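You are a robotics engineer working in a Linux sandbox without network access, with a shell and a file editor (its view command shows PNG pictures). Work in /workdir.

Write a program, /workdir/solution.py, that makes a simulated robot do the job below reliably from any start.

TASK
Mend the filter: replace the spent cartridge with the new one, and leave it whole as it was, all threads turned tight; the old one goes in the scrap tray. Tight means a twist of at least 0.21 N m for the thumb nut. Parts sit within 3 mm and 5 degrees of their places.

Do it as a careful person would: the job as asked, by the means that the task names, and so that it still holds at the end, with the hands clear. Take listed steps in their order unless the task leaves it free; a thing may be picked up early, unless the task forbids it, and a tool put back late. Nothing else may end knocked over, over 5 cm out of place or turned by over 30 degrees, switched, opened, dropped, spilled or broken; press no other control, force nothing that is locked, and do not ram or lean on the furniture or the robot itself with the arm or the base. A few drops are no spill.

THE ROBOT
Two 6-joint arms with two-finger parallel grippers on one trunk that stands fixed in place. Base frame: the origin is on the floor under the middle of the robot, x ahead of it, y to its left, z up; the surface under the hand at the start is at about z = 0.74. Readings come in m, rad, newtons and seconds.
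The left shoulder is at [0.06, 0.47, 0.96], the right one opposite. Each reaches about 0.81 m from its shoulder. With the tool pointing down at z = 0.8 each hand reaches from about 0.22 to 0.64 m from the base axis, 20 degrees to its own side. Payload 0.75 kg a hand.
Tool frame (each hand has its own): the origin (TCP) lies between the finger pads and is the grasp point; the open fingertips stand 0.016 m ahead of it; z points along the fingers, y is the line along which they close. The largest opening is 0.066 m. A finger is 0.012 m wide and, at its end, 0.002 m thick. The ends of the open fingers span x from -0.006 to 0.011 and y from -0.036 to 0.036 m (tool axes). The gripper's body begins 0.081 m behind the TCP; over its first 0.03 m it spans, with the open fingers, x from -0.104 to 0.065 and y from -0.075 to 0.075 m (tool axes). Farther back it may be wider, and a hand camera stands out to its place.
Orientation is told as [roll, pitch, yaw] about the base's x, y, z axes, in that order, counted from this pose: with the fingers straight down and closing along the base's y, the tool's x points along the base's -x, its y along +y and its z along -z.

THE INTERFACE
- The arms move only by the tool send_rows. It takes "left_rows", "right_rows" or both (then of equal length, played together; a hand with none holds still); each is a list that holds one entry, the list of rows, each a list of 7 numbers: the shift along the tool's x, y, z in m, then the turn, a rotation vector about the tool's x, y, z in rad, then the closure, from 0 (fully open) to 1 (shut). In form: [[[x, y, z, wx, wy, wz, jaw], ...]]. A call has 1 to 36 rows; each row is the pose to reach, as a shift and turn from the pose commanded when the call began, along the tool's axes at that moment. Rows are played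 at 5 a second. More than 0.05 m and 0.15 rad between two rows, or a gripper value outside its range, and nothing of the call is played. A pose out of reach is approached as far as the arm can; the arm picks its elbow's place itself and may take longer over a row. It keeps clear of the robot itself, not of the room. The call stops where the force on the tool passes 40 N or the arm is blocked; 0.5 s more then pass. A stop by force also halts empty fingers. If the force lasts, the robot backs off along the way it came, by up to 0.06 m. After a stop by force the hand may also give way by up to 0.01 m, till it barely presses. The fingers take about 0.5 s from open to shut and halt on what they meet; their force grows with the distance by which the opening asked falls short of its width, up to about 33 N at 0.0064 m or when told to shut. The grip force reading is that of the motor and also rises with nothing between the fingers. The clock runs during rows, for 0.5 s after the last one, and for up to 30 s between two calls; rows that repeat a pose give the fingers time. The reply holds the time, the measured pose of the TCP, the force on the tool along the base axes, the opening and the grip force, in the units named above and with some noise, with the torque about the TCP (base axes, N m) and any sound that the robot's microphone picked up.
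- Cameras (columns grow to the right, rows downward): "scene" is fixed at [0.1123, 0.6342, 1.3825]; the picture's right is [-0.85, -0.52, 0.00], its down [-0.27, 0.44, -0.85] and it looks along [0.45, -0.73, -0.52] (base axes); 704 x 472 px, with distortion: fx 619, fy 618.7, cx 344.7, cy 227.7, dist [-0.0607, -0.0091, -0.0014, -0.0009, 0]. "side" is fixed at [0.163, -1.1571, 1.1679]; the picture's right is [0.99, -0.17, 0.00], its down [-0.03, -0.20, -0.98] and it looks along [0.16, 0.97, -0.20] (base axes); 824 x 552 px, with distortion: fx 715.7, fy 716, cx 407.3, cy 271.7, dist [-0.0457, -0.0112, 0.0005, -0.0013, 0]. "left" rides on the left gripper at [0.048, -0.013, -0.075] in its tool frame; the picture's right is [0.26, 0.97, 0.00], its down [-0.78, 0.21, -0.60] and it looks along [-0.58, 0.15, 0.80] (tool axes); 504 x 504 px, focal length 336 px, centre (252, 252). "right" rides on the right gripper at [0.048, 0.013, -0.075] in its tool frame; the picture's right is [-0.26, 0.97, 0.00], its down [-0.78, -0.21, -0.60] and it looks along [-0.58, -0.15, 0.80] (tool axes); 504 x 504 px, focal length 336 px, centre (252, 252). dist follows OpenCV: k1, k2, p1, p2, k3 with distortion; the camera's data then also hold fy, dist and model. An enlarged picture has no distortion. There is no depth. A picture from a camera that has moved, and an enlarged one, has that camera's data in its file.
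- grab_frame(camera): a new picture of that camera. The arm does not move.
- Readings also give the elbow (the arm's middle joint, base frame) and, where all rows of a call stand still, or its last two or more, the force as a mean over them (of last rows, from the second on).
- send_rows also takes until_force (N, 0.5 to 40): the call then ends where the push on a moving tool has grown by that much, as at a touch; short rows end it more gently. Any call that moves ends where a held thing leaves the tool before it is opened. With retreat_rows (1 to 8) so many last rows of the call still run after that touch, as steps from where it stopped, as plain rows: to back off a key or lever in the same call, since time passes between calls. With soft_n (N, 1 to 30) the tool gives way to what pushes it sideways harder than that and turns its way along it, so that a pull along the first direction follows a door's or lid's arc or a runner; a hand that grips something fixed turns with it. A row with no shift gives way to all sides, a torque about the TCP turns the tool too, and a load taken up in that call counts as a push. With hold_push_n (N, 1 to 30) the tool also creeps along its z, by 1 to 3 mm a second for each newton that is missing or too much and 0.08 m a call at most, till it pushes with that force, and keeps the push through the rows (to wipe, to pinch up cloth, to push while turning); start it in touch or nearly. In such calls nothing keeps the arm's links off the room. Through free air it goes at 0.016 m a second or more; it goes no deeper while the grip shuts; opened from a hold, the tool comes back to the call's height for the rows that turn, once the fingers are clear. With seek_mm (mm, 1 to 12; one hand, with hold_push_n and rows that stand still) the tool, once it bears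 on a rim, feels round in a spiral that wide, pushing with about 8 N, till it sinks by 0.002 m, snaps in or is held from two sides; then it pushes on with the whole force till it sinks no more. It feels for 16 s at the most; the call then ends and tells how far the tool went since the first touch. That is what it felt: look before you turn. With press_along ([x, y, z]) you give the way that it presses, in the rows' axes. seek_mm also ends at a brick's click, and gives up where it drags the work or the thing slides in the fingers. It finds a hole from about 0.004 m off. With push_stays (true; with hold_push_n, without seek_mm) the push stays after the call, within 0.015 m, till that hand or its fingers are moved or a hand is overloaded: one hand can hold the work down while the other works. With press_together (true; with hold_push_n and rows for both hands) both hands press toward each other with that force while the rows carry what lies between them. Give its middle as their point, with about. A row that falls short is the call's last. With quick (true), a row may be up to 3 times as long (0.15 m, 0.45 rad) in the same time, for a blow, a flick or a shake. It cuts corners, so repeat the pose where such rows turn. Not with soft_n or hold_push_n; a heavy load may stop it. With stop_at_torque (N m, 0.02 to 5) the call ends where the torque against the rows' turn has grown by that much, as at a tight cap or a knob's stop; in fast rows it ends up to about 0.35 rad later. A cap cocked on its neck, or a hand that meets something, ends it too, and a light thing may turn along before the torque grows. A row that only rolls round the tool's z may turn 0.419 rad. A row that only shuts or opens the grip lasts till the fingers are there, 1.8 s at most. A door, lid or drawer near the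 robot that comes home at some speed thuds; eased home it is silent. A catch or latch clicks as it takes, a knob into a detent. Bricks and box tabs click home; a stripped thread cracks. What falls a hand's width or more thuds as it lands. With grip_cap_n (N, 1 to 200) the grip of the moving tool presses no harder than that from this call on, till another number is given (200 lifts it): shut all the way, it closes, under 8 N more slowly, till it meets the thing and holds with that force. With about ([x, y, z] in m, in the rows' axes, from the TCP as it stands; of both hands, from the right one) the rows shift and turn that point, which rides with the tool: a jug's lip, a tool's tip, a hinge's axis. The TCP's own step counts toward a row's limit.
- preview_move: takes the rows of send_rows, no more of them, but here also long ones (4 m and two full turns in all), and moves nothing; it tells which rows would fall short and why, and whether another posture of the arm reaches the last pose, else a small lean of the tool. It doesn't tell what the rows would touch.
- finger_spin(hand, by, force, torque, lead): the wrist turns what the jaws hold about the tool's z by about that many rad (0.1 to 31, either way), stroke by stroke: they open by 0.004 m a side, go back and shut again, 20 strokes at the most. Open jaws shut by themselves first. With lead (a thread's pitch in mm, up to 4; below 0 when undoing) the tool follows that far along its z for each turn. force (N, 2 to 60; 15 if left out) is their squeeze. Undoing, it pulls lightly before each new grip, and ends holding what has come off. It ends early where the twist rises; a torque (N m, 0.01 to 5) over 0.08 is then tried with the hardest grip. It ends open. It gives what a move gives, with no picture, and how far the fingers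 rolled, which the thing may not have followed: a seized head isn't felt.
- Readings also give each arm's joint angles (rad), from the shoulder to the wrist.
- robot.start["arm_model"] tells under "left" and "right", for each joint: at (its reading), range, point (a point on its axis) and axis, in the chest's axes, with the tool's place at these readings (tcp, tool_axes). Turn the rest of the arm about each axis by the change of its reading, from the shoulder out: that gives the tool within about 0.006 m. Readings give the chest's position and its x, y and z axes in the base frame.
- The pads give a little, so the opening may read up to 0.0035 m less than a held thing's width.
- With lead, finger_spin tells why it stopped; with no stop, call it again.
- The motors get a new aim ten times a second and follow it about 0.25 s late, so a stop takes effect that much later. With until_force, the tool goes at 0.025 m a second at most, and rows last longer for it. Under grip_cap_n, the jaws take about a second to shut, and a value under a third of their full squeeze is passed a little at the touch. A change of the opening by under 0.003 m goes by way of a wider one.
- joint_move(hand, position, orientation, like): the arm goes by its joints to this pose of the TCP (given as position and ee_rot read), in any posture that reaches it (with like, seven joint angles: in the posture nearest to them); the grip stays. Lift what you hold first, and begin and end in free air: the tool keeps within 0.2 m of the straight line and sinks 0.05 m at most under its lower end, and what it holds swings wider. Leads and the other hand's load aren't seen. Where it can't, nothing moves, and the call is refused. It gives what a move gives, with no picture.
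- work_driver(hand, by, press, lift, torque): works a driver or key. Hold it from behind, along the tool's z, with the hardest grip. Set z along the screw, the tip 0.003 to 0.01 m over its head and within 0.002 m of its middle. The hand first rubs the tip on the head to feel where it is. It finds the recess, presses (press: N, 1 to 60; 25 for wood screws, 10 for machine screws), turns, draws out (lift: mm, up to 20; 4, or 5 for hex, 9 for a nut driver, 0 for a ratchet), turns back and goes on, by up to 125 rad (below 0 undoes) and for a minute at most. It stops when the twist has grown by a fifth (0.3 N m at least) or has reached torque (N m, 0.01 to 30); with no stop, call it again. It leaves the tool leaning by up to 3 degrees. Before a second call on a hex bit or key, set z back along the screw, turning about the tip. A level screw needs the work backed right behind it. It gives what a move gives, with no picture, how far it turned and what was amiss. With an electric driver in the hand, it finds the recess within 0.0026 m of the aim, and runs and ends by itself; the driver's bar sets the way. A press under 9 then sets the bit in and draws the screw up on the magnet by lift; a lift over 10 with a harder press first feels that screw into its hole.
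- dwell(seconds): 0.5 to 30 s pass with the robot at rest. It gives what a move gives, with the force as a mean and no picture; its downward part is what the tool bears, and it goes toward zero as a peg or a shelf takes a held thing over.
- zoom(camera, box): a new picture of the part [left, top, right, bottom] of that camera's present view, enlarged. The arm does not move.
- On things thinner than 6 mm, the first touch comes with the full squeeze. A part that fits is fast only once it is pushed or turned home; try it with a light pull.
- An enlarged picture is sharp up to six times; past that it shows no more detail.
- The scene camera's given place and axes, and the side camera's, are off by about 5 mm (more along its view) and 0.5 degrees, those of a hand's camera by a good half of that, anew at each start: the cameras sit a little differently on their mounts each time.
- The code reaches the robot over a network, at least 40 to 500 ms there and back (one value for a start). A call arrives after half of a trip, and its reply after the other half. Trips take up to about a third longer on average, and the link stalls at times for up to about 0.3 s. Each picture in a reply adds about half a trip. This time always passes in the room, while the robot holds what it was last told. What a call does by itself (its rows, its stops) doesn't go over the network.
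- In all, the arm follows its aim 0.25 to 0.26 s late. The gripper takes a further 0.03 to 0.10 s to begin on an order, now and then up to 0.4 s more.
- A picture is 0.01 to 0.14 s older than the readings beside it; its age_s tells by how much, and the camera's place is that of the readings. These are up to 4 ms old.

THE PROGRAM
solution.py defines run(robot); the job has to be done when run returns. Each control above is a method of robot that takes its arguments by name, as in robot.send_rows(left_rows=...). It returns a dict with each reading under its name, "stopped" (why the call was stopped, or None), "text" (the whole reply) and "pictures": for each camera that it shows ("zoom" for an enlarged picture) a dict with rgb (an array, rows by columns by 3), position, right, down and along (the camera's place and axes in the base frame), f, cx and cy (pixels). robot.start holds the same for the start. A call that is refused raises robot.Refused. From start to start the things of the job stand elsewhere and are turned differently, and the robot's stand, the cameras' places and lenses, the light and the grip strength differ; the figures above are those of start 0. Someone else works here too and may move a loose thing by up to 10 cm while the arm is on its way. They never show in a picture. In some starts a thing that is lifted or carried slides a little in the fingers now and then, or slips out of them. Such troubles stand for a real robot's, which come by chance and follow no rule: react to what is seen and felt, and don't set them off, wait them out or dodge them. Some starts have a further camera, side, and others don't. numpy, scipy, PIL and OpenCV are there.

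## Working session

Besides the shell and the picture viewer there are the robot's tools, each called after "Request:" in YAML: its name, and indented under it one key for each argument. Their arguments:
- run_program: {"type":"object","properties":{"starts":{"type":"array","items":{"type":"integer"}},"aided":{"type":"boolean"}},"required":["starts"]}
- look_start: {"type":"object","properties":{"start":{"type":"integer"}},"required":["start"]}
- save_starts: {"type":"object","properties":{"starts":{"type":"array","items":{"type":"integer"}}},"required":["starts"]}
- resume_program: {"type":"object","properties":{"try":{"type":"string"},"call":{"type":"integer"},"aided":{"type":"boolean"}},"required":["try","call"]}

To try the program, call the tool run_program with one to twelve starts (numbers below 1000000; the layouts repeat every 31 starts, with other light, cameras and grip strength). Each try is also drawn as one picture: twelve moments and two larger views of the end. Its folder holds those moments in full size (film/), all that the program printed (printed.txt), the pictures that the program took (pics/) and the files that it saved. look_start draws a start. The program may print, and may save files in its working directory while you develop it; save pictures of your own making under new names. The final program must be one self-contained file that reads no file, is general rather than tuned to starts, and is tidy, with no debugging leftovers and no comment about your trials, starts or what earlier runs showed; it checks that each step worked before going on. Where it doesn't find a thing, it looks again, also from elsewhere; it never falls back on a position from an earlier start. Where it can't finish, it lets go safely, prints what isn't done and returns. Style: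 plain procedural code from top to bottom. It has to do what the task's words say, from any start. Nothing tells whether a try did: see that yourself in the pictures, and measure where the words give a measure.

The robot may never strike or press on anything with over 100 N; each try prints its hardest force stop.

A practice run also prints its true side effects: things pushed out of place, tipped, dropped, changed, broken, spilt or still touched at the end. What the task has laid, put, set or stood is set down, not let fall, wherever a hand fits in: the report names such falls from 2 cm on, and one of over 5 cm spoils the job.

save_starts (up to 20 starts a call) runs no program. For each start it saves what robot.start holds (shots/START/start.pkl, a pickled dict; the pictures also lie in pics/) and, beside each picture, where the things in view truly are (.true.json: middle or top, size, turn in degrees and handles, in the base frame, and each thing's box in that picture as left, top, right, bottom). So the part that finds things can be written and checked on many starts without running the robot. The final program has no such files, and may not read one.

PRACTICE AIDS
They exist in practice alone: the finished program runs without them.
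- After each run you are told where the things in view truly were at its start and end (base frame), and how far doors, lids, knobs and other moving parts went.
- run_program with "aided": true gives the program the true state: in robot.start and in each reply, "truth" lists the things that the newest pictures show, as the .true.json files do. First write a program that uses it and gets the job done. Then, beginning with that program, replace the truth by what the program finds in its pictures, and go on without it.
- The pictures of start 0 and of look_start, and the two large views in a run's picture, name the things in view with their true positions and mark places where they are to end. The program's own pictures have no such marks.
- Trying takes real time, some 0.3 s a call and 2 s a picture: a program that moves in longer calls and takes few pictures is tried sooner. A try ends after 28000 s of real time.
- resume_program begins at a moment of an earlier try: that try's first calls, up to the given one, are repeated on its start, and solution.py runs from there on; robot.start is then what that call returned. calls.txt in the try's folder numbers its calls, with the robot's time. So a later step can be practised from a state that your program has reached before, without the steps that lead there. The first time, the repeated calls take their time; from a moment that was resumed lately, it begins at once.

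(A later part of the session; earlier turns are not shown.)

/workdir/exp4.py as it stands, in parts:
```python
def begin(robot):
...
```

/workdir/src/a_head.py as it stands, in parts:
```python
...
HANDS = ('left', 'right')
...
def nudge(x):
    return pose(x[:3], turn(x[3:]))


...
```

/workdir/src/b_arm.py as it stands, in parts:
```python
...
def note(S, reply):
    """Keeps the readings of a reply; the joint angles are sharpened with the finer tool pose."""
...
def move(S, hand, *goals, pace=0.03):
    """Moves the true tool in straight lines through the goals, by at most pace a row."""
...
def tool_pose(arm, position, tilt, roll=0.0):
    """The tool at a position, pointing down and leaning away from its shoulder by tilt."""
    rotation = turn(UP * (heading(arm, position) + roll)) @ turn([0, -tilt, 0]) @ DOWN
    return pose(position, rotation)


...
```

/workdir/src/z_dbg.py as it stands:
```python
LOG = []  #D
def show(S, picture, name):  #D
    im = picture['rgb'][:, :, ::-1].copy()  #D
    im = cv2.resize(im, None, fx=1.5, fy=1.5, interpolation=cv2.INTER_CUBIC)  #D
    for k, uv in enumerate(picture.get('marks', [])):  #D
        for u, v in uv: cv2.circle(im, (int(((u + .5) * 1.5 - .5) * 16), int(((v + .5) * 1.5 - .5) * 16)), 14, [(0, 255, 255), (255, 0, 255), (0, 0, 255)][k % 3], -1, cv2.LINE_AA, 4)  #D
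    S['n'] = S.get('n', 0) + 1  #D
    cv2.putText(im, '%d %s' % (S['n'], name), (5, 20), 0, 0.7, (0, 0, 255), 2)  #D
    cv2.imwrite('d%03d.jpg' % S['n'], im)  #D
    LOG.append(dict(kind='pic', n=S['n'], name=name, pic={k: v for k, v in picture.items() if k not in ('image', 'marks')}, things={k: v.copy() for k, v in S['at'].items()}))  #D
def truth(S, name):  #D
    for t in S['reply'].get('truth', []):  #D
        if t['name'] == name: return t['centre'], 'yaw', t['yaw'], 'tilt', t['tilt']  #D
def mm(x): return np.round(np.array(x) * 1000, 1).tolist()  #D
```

View /workdir/v/a.png

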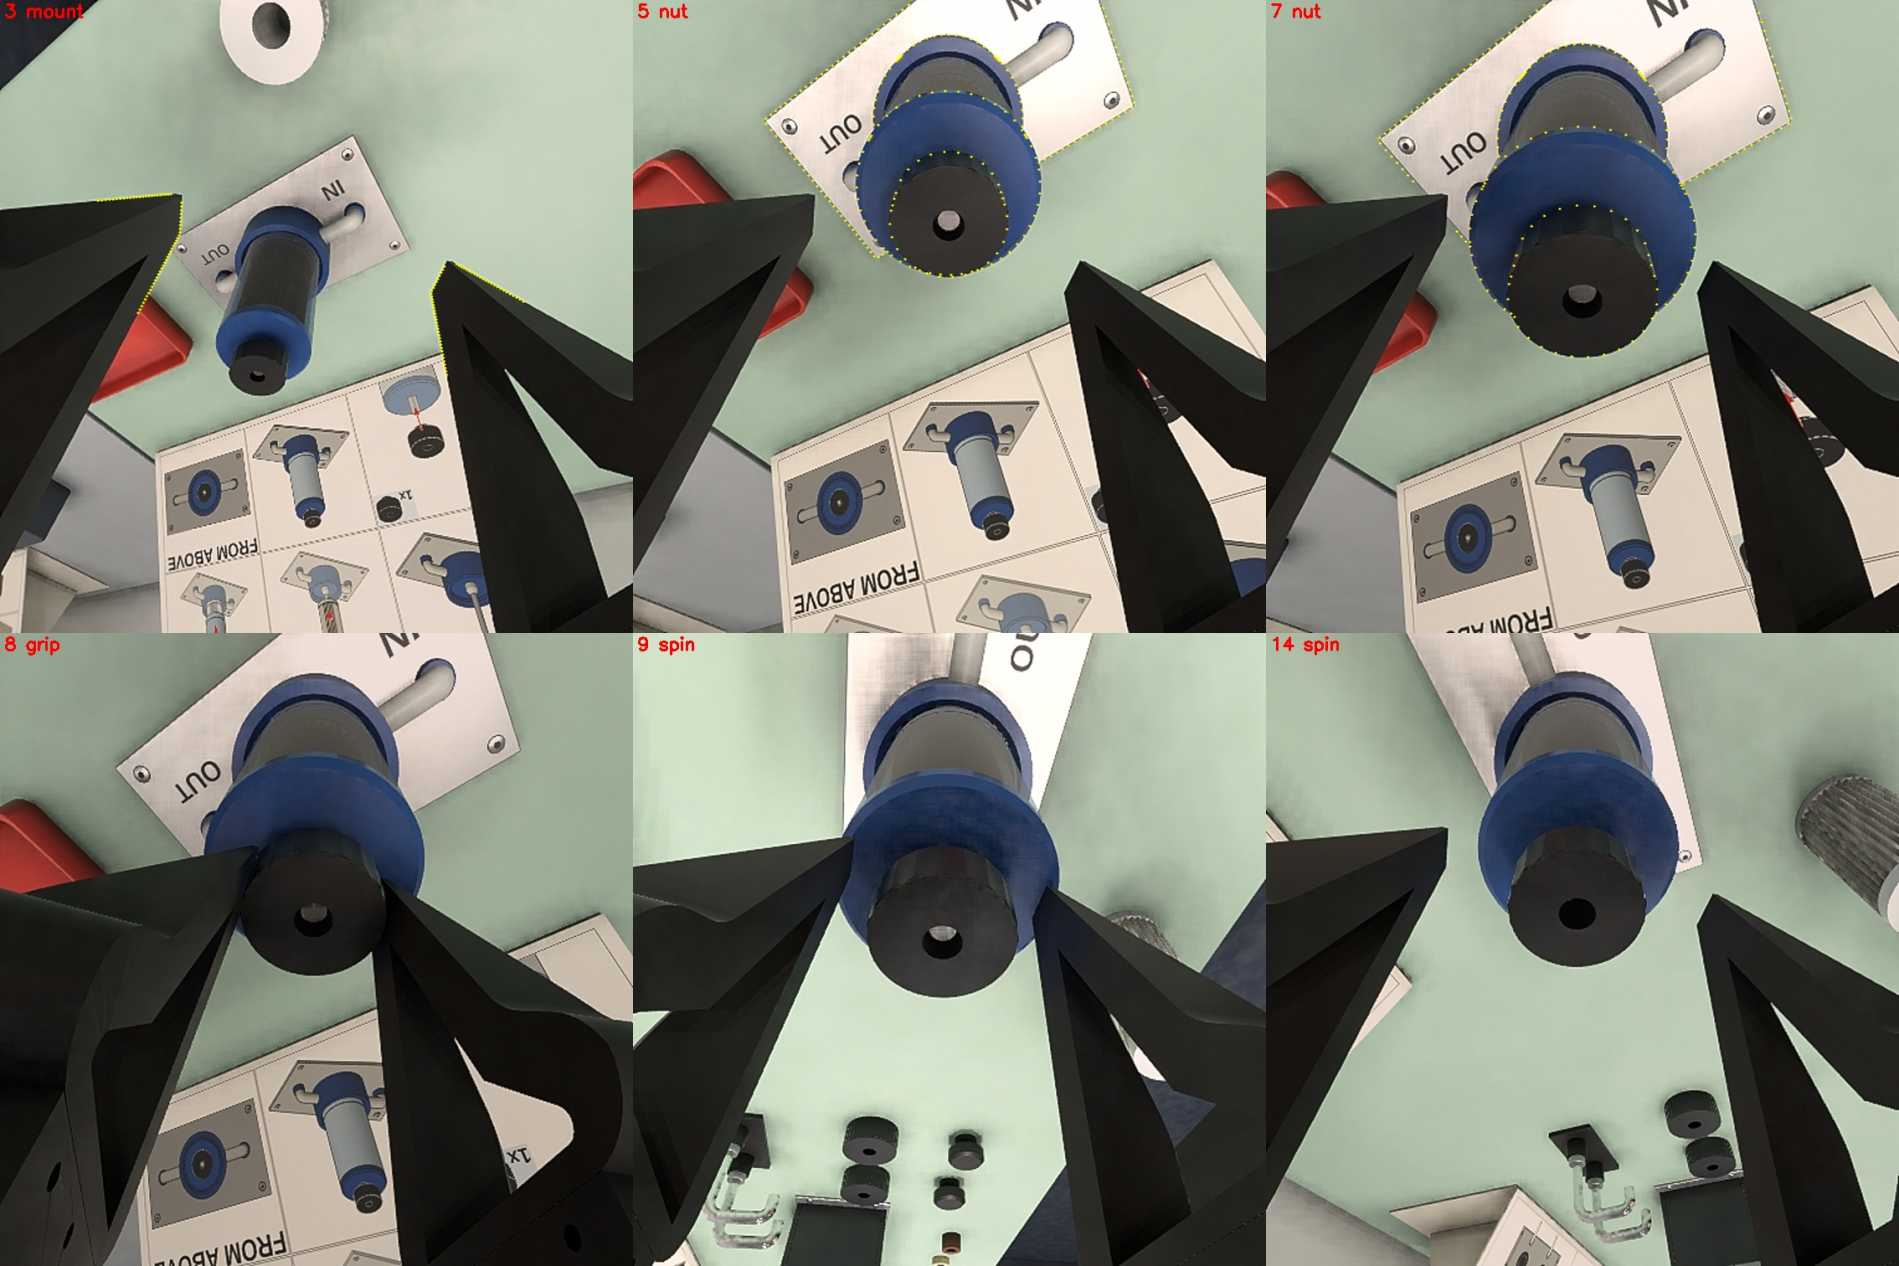

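```bash
cd /workdir; ls -l --time-style=full-iso runs/007_start8/{solution.py,printed.txt,film.png} solution.py runs/007_start8/pics/000_left.png | cut -c30-; sed -n '1,/^def job/p' exp4.py | head -n -1 > expc.py; cat > exp5.py <<'E'
def job(robot):
    S=begin(robot); rng=np.random.default_rng(1)
    for h in HANDS:
        arm=S[h]; sg=1 if h=='left' else -1
        for p,tilt in [([0.42,0.03,0.94],0.03),([0.42,0.03,1.0],0.4),([0.36,0.16,0.9],0.0),([0.42,-0.08,0.98],0.8),([0.33,0.1,0.92],0.4)]:
            G=tool_pose(arm,np.array(p)*[1,sg,1],tilt); move(S,h,G)
            for k in range(9):
                move(S,h,G@nudge(rng.normal(size=6)*[1,1,1,3,3,3]*[0.008,0.003,0.001][k%3]),pace=0.01)
            note(S,robot.dwell(seconds=1.0)); LOG.append(dict(kind='dwell',hand=h,q=arm['q'],aim=arm['aim'],w=arm['wrench']))
        move(S,h,arm['park'])
    LOG.append({h:S[h] for h in HANDS})
def run(robot):
    try: job(robot)
    finally: pickle.dump(LOG,open('log.pkl','wb'))
E
cat src/a_head.py src/b_arm.py src/c_see.py src/d_shapes.py src/z_dbg.py expc.py exp5.py > solution.py
```

```text
357 1970-01-01 00:00:00.000000000 +0000 runs/007_start8/film.png
089 1970-01-01 00:00:00.000000000 +0000 runs/007_start8/pics/000_left.png
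434 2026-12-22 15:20:45.453665353 +0000 runs/007_start8/printed.txt
292 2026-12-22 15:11:24.851180439 +0000 runs/007_start8/solution.py
292 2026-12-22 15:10:54.398611807 +0000 solution.py
```

Request:
run_program:
  starts: [8,3,12]
  aided: true

```text
start 8: the program ran to its end; ended at 205 s after 114 calls; force stops 0; side effects: none; picture: runs/008_start8/film.png
truly, at the start (base frame, m): new cartridge middle [0.301, 0.159, 0.787], turned -8.0 degrees; filter bell middle [0.433, 0.07, 0.822], turned -90.0 degrees; thumb nut middle [0.433, 0.07, 0.884], turned -90.0 degrees; spent cartridge middle [0.433, 0.07, 0.817], turned -90.0 degrees; scrap top [0.423, -0.145, 0.744], turned -90.0 degrees; scrap tray middle [0.423, -0.145, 0.754], turned -90.0 degrees; plunger knob middle [0.353, 0.425, 0.752], turned -90.0 degrees; locking collar middle [0.448, 0.425, 0.751], turned -90.0 degrees
truly, at the end (base frame, m): new cartridge middle [0.301, 0.159, 0.787], turned -8.0 degrees; filter bell middle [0.433, 0.07, 0.822], turned -90.0 degrees; thumb nut middle [0.433, 0.07, 0.884], turned -90.0 degrees; spent cartridge middle [0.433, 0.07, 0.817], turned -90.0 degrees; scrap top [0.423, -0.145, 0.744], turned -90.0 degrees; plunger knob middle [0.353, 0.425, 0.752], turned -90.0 degrees; scrap tray middle [0.423, -0.145, 0.754], turned -90.0 degrees; locking collar middle [0.448, 0.425, 0.751], turned -90.0 degrees; cane sugar box middle [0.348, -0.512, 0.755], turned 3.0 degrees; plunger knob middle [0.353, 0.52, 0.752], turned -90.0 degrees; spout middle [0.552, 0.437, 0.787], turned -90.0 degrees; locking collar middle [0.448, 0.52, 0.751], turned -90.0 degrees; spout middle [0.552, 0.493, 0.787], turned -90.0 degrees

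start 3: the program ran to its end; ended at 212 s after 114 calls; force stops 0; side effects: none; picture: runs/008_start3/film.png
truly, at the start (base frame, m): new cartridge middle [0.508, 0.156, 0.787], turned -46.0 degrees; filter bell middle [0.433, 0.02, 0.822], turned -90.0 degrees; thumb nut middle [0.433, 0.02, 0.884], turned -90.0 degrees; spent cartridge middle [0.433, 0.02, 0.817], turned -90.0 degrees; scrap top [0.423, -0.195, 0.744], turned -90.0 degrees; scrap tray middle [0.423, -0.195, 0.754], turned -90.0 degrees; plunger knob middle [0.353, 0.375, 0.752], turned -90.0 degrees
truly, at the end (base frame, m): new cartridge middle [0.508, 0.156, 0.787], turned -46.0 degrees; filter bell middle [0.433, 0.02, 0.822], turned -90.0 degrees; thumb nut middle [0.433, 0.02, 0.884], turned -90.0 degrees; spent cartridge middle [0.433, 0.02, 0.817], turned -90.0 degrees; scrap top [0.423, -0.195, 0.744], turned -90.0 degrees; plunger knob middle [0.353, 0.375, 0.752], turned -90.0 degrees; scrap tray middle [0.423, -0.195, 0.754], turned -90.0 degrees; locking collar middle [0.448, 0.375, 0.751], turned -90.0 degrees; plunger knob middle [0.353, 0.47, 0.752], turned -90.0 degrees; locking collar middle [0.448, 0.47, 0.751], turned -90.0 degrees; spout middle [0.552, 0.387, 0.787], turned -90.0 degrees; spout middle [0.552, 0.443, 0.787], turned -90.0 degrees; cane sugar box middle [0.348, -0.562, 0.755], turned 3.0 degrees; shipping label middle [0.531, -0.542, 0.815], turned -90.0 degrees; spout holder middle [0.578, 0.415, 0.752], turned -90.0 degrees

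start 12: the program ran to its end; ended at 240 s after 114 calls; force stops 0; side effects: none; picture: runs/008_start12/film.png
truly, at the start (base frame, m): new cartridge middle [0.317, 0.26, 0.787], turned -26.0 degrees; filter bell middle [0.433, 0.02, 0.822], turned -90.0 degrees; thumb nut middle [0.433, 0.02, 0.884], turned -90.0 degrees; spent cartridge middle [0.433, 0.02, 0.817], turned -90.0 degrees; scrap top [0.423, -0.195, 0.744], turned -90.0 degrees; plunger knob middle [0.353, 0.375, 0.752], turned -90.0 degrees; scrap tray middle [0.423, -0.195, 0.754], turned -90.0 degrees; locking collar middle [0.448, 0.375, 0.751], turned -90.0 degrees; spout middle [0.552, 0.387, 0.787], turned -90.0 degrees; plunger knob middle [0.353, 0.47, 0.752], turned -90.0 degrees; leaflet middle [0.676, 0.112, 0.873], turned -97.0 degrees; locking collar middle [0.448, 0.47, 0.751], turned -90.0 degrees
truly, at the end (base frame, m): new cartridge middle [0.317, 0.26, 0.787], turned -26.0 degrees; filter bell middle [0.433, 0.02, 0.822], turned -90.0 degrees; thumb nut middle [0.433, 0.02, 0.884], turned -90.0 degrees; spent cartridge middle [0.433, 0.02, 0.817], turned -90.0 degrees; scrap top [0.423, -0.195, 0.744], turned -90.0 degrees; plunger knob middle [0.353, 0.375, 0.752], turned -90.0 degrees; scrap tray middle [0.423, -0.195, 0.754], turned -90.0 degrees; locking collar middle [0.448, 0.375, 0.751], turned -90.0 degrees; plunger knob middle [0.353, 0.47, 0.752], turned -90.0 degrees; locking collar middle [0.448, 0.47, 0.751], turned -90.0 degrees; spout middle [0.552, 0.387, 0.787], turned -90.0 degrees; spout middle [0.552, 0.443, 0.787], turned -90.0 degrees; cane sugar box middle [0.348, -0.562, 0.755], turned 3.0 degrees
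```

```bash
cd /workdir && ls && wc -l src/*.py && cat src/a_head.py src/b_arm.py
```

```text
exp1.py
exp2.py
exp3.py
exp4.py
exp5.py
expc.py
fits.pkl
geo.py
kin.py
lay.py
m2.py
meas.py
mont.py
pics
runs
sheet.py
shots
solution.py
src
start0
t1.py
t2.py
t3.py
t4.py
t5.py
t6.py
v
vis.py
   78 src/a_head.py
  177 src/b_arm.py
  203 src/c_see.py
   96 src/d_shapes.py
   14 src/z_dbg.py
  568 total
"""Replace the cartridge of the water filter.

The nut and the bell are taken off and stood on the table, the spent cartridge is set in the
scrap tray, and the new cartridge, the bell and the nut go on in that order. The arms' readings
are corrected by fitting the outline of the filter in the hand cameras, and while one hand
lowers a part the other one watches it. Lengths are in metres, angles in radians.
"""
import cv2
import numpy as np
from scipy.spatial.transform import Rotation
import pickle  #D

HANDS = ('left', 'right')
OTHER = {'left': 'right', 'right': 'left'}
TABLE = 0.74
UP = np.array([0.0, 0.0, 1.0])
DOWN = np.diag([-1.0, 1.0, -1.0])


class Unfinished(Exception):
    """The job cannot be carried further."""


# ---------------------------------------------------------------- poses

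def turn(vector):
    return Rotation.from_rotvec(vector).as_matrix()


def turn_vector(matrix):
    return Rotation.from_matrix(matrix).as_rotvec()


def pose(position, rotation=np.eye(3)):
    T = np.eye(4)
    T[:3, :3], T[:3, 3] = rotation, position
    return T


def inverse(T):
    return pose(-T[:3, :3].T @ T[:3, 3], T[:3, :3].T)


def apply(T, points):
    return points @ T[:3, :3].T + T[:3, 3]


def nudge(x):
    return pose(x[:3], turn(x[3:]))


def between(A, B):
    """The shift and turn that lead from pose A to pose B, in A's axes."""
    D = inverse(A) @ B
    return np.r_[D[:3, 3], turn_vector(D[:3, :3])]


def shifted(T, shift):
    return pose(T[:3, 3] + shift, T[:3, :3])


def at_height(T, z):
    return shifted(T, UP * (z - T[2, 3]))


def lean(T):
    return np.arccos(np.clip(T[2, 2], -1, 1))


def gap(a, b):
    return np.hypot(a[0] - b[0], a[1] - b[1])


def nearest_rotation(columns):
    U, _, V = np.linalg.svd(np.array(columns).T)
    return U @ V


# ---------------------------------------------------------------- arms

JOINTS = [0, 1, 3, 4, 5, 6]
FRICTION = np.array([3.0, 14.0, 7.0, 3.0, 4.0, 3.0]) * 1e-3    # half the dead band of each joint
SAG = np.array([0.0, 20.0, 9.0, 0.0, 2.0, 0.0]) * 1e-3
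OPENING = 0.066


def make_arm(start, hand):
    model, chest = start['arm_model'][hand], np.array(start['chest position'])
    axes = np.array(model['axis'])[JOINTS]
    return {'at': np.array(model['at'])[JOINTS], 'range': np.array(model['range'])[JOINTS],
            'points': np.array(model['point'])[JOINTS] + chest,
            'axes': axes / np.linalg.norm(axes, axis=1, keepdims=True),
            'tool': pose(np.array(model['tcp']) + chest, nearest_rotation(model['tool_axes'])),
            'error': np.zeros(9), 'mount': np.eye(4), 'sag': np.zeros(6), 'jaw': 0.0,
            'holds': None}


def forward(arm, q):
    """The tool's pose and the Jacobian at joint angles q."""
    T, axes, points = np.eye(4), [], []
    for axis, point, angle in zip(arm['axes'], arm['points'], q - arm['at']):
        axes.append(T[:3, :3] @ axis)
        points.append(apply(T, point))
        R = cv2.Rodrigues(axis * angle)[0]
        T = T @ pose(point - R @ point, R)
    T = T @ arm['tool']
    return T, np.vstack([np.cross(axes, T[:3, 3] - np.array(points)).T, np.array(axes).T])


def miss(goal, T):
    return np.r_[goal[:3, 3] - T[:3, 3], turn_vector(goal[:3, :3] @ T[:3, :3].T)]


def backward(arm, goal, q):
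    """Joint angles near q for a pose; the forearm is kept from rolling where the wrist is straight."""
    weight = np.r_[1, 1, 1, 0.1, 0.1, 0.1]
    keep = np.diag([0, 0, 0, 1e-6, 0, 0])
    q = q.copy()
    for _ in range(40):
        T, J = forward(arm, q)
        J = J * weight[:, None]
        step = np.linalg.solve(J.T @ J + keep + 1e-6 * np.eye(6),
                               J.T @ (miss(goal, T) * weight) - keep @ q)
        q += step * min(1.0, 0.3 / (np.abs(step).max() + 1e-12))
        q[2] = max(q[2], 0.25)
        if np.abs(step).max() < 1e-5:
            break
    return q


def true_pose(arm, q=None, error=None):
    q = arm['q'] if q is None else q
    error = arm['error'] if error is None else error
    return shifted(forward(arm, q + error[:6])[0], error[6:])


def joints_for(arm, goal, q):
    offsets, shift = arm['error'][:6], arm['error'][6:]
    return backward(arm, shifted(goal, -shift), q + offsets) - offsets


def note(S, reply):
    """Keeps the readings of a reply; the joint angles are sharpened with the finer tool pose."""
    for hand in HANDS:
        arm = S[hand]
        q = np.array(reply[hand + '_joint angles'])[JOINTS]
        read = pose(reply[hand + '_position'],
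                    Rotation.from_euler('xyz', reply[hand + '_ee_rot']).as_matrix() @ DOWN)
        T, J = forward(arm, q)
        weight = np.r_[4, 4, 4, 1, 1, 1]
        J = J * weight[:, None]
        arm['q'] = q + np.linalg.solve(J.T @ J + np.eye(6), J.T @ (miss(read, T) * weight))
        arm['read'] = read
        arm['width'] = reply[hand + '_gripper_width']
        arm['wrench'] = np.r_[reply.get(hand + '_mean force', reply[hand + '_force']),
                              reply[hand + '_torque']]
    S['reply'] = reply  #D
    return reply


def sag(arm, q):
    return SAG + arm['sag']


def play(S, hand, aims, **options):
    """Sends joint aims as rows. Returns the reason for a stop, or None."""
    arm = S[hand]
    poses, last = [], arm['command']
    for q in aims:
        T = forward(arm, q)[0]
        step = between(last, T)
        count = int(max(np.linalg.norm(step[:3]) / 0.047, np.linalg.norm(step[3:]) / 0.14)) + 1
        poses += [last @ nudge(step * k / count) for k in range(1, count + 1)]
        last = T
    for first in range(0, len(poses), 36):
        part = poses[first:first + 36]
        rows = [[*between(arm['command'], T).tolist(), arm['jaw']] for T in part]
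        reply = note(S, S['robot'].send_rows(**{hand + '_rows': [rows]}, **options))
        arm['command'] = part[-1]
        LOG.append(dict(kind='move', hand=hand, q=arm['q'], aim=aims[-1], w=arm['wrench'], t=reply['time'], stopped=reply['stopped'], holds=arm['holds']))  #D
        if reply['stopped']:
            print('STOP', reply['stopped'])  #D
            return reply['stopped']
    arm['aim'] = aims[-1]
    return None


def follow(S, hand, path):
    """Takes the joints along a path, leading each by its friction, and leaves them at rest."""
    arm = S[hand]
    path = np.array([arm['q']] + list(path))
    steps = np.diff(path, axis=0)
    sides = np.clip(steps / 4e-4, -1, 1)
    aims = [q - sag(arm, q) + side * FRICTION for q, side in zip(path[1:], sides)]
    first = path[0] - sag(arm, path[0]) + sides[0] * FRICTION
    stopped = play(S, hand, [first] + aims + [aims[-1]] * 2 + [path[-1] - sag(arm, path[-1])])
    LOG[-1].update(goal=path[-1], side=sides[-1], start=path[0])  #D
    return stopped


def move(S, hand, *goals, pace=0.03):
    """Moves the true tool in straight lines through the goals, by at most pace a row."""
    arm = S[hand]
    T, q, path = true_pose(arm), arm['q'], []
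    for goal in goals:
        step = between(T, goal)
        count = int(max(np.linalg.norm(step[:3]) / pace, np.linalg.norm(step[3:]) / 0.11)) + 1
        for k in range(1, count + 1):
            q = joints_for(arm, T @ nudge(step * k / count), q)
            path.append(q)
        T = goal
    return follow(S, hand, path)


def settle(S, hand, goal, within=0.0008, tries=4):
    """Repeats a move until the readings agree with the goal."""
    for _ in range(tries):
        off = between(true_pose(S[hand]), goal)
        if np.linalg.norm(off[:3]) < within and np.linalg.norm(off[3:]) < 12 * within:
            break
        move(S, hand, goal, pace=0.01)
    return np.linalg.norm(between(true_pose(S[hand]), goal)[:3])


def set_jaw(S, hand, jaw, rows=4, **options):
    S[hand]['jaw'] = float(jaw)
    play(S, hand, [S[hand]['aim']] * rows, **options)
    return S[hand]['width']


def heading(arm, position):
    away = position[:2] - arm['points'][1, :2]
    return np.arctan2(away[1], away[0])


def tool_pose(arm, position, tilt, roll=0.0):
    """The tool at a position, pointing down and leaning away from its shoulder by tilt."""
    rotation = turn(UP * (heading(arm, position) + roll)) @ turn([0, -tilt, 0]) @ DOWN
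    return pose(position, rotation)


def stretch(arm, T):
    """How far the wrist is from the shoulder with the tool at T."""
    wrist = T[:3, 3] - 0.2 * T[:3, 2] - arm['error'][6:]
    return np.linalg.norm(wrist - arm['points'][1])


def least_tilt(arm, position, limit=0.59):
    """The least tilt with which the arm reaches a position."""
    for tilt in np.arange(0, 1.3, 0.005):
        if stretch(arm, tool_pose(arm, position, tilt)) < limit:
            break
    return tilt
```

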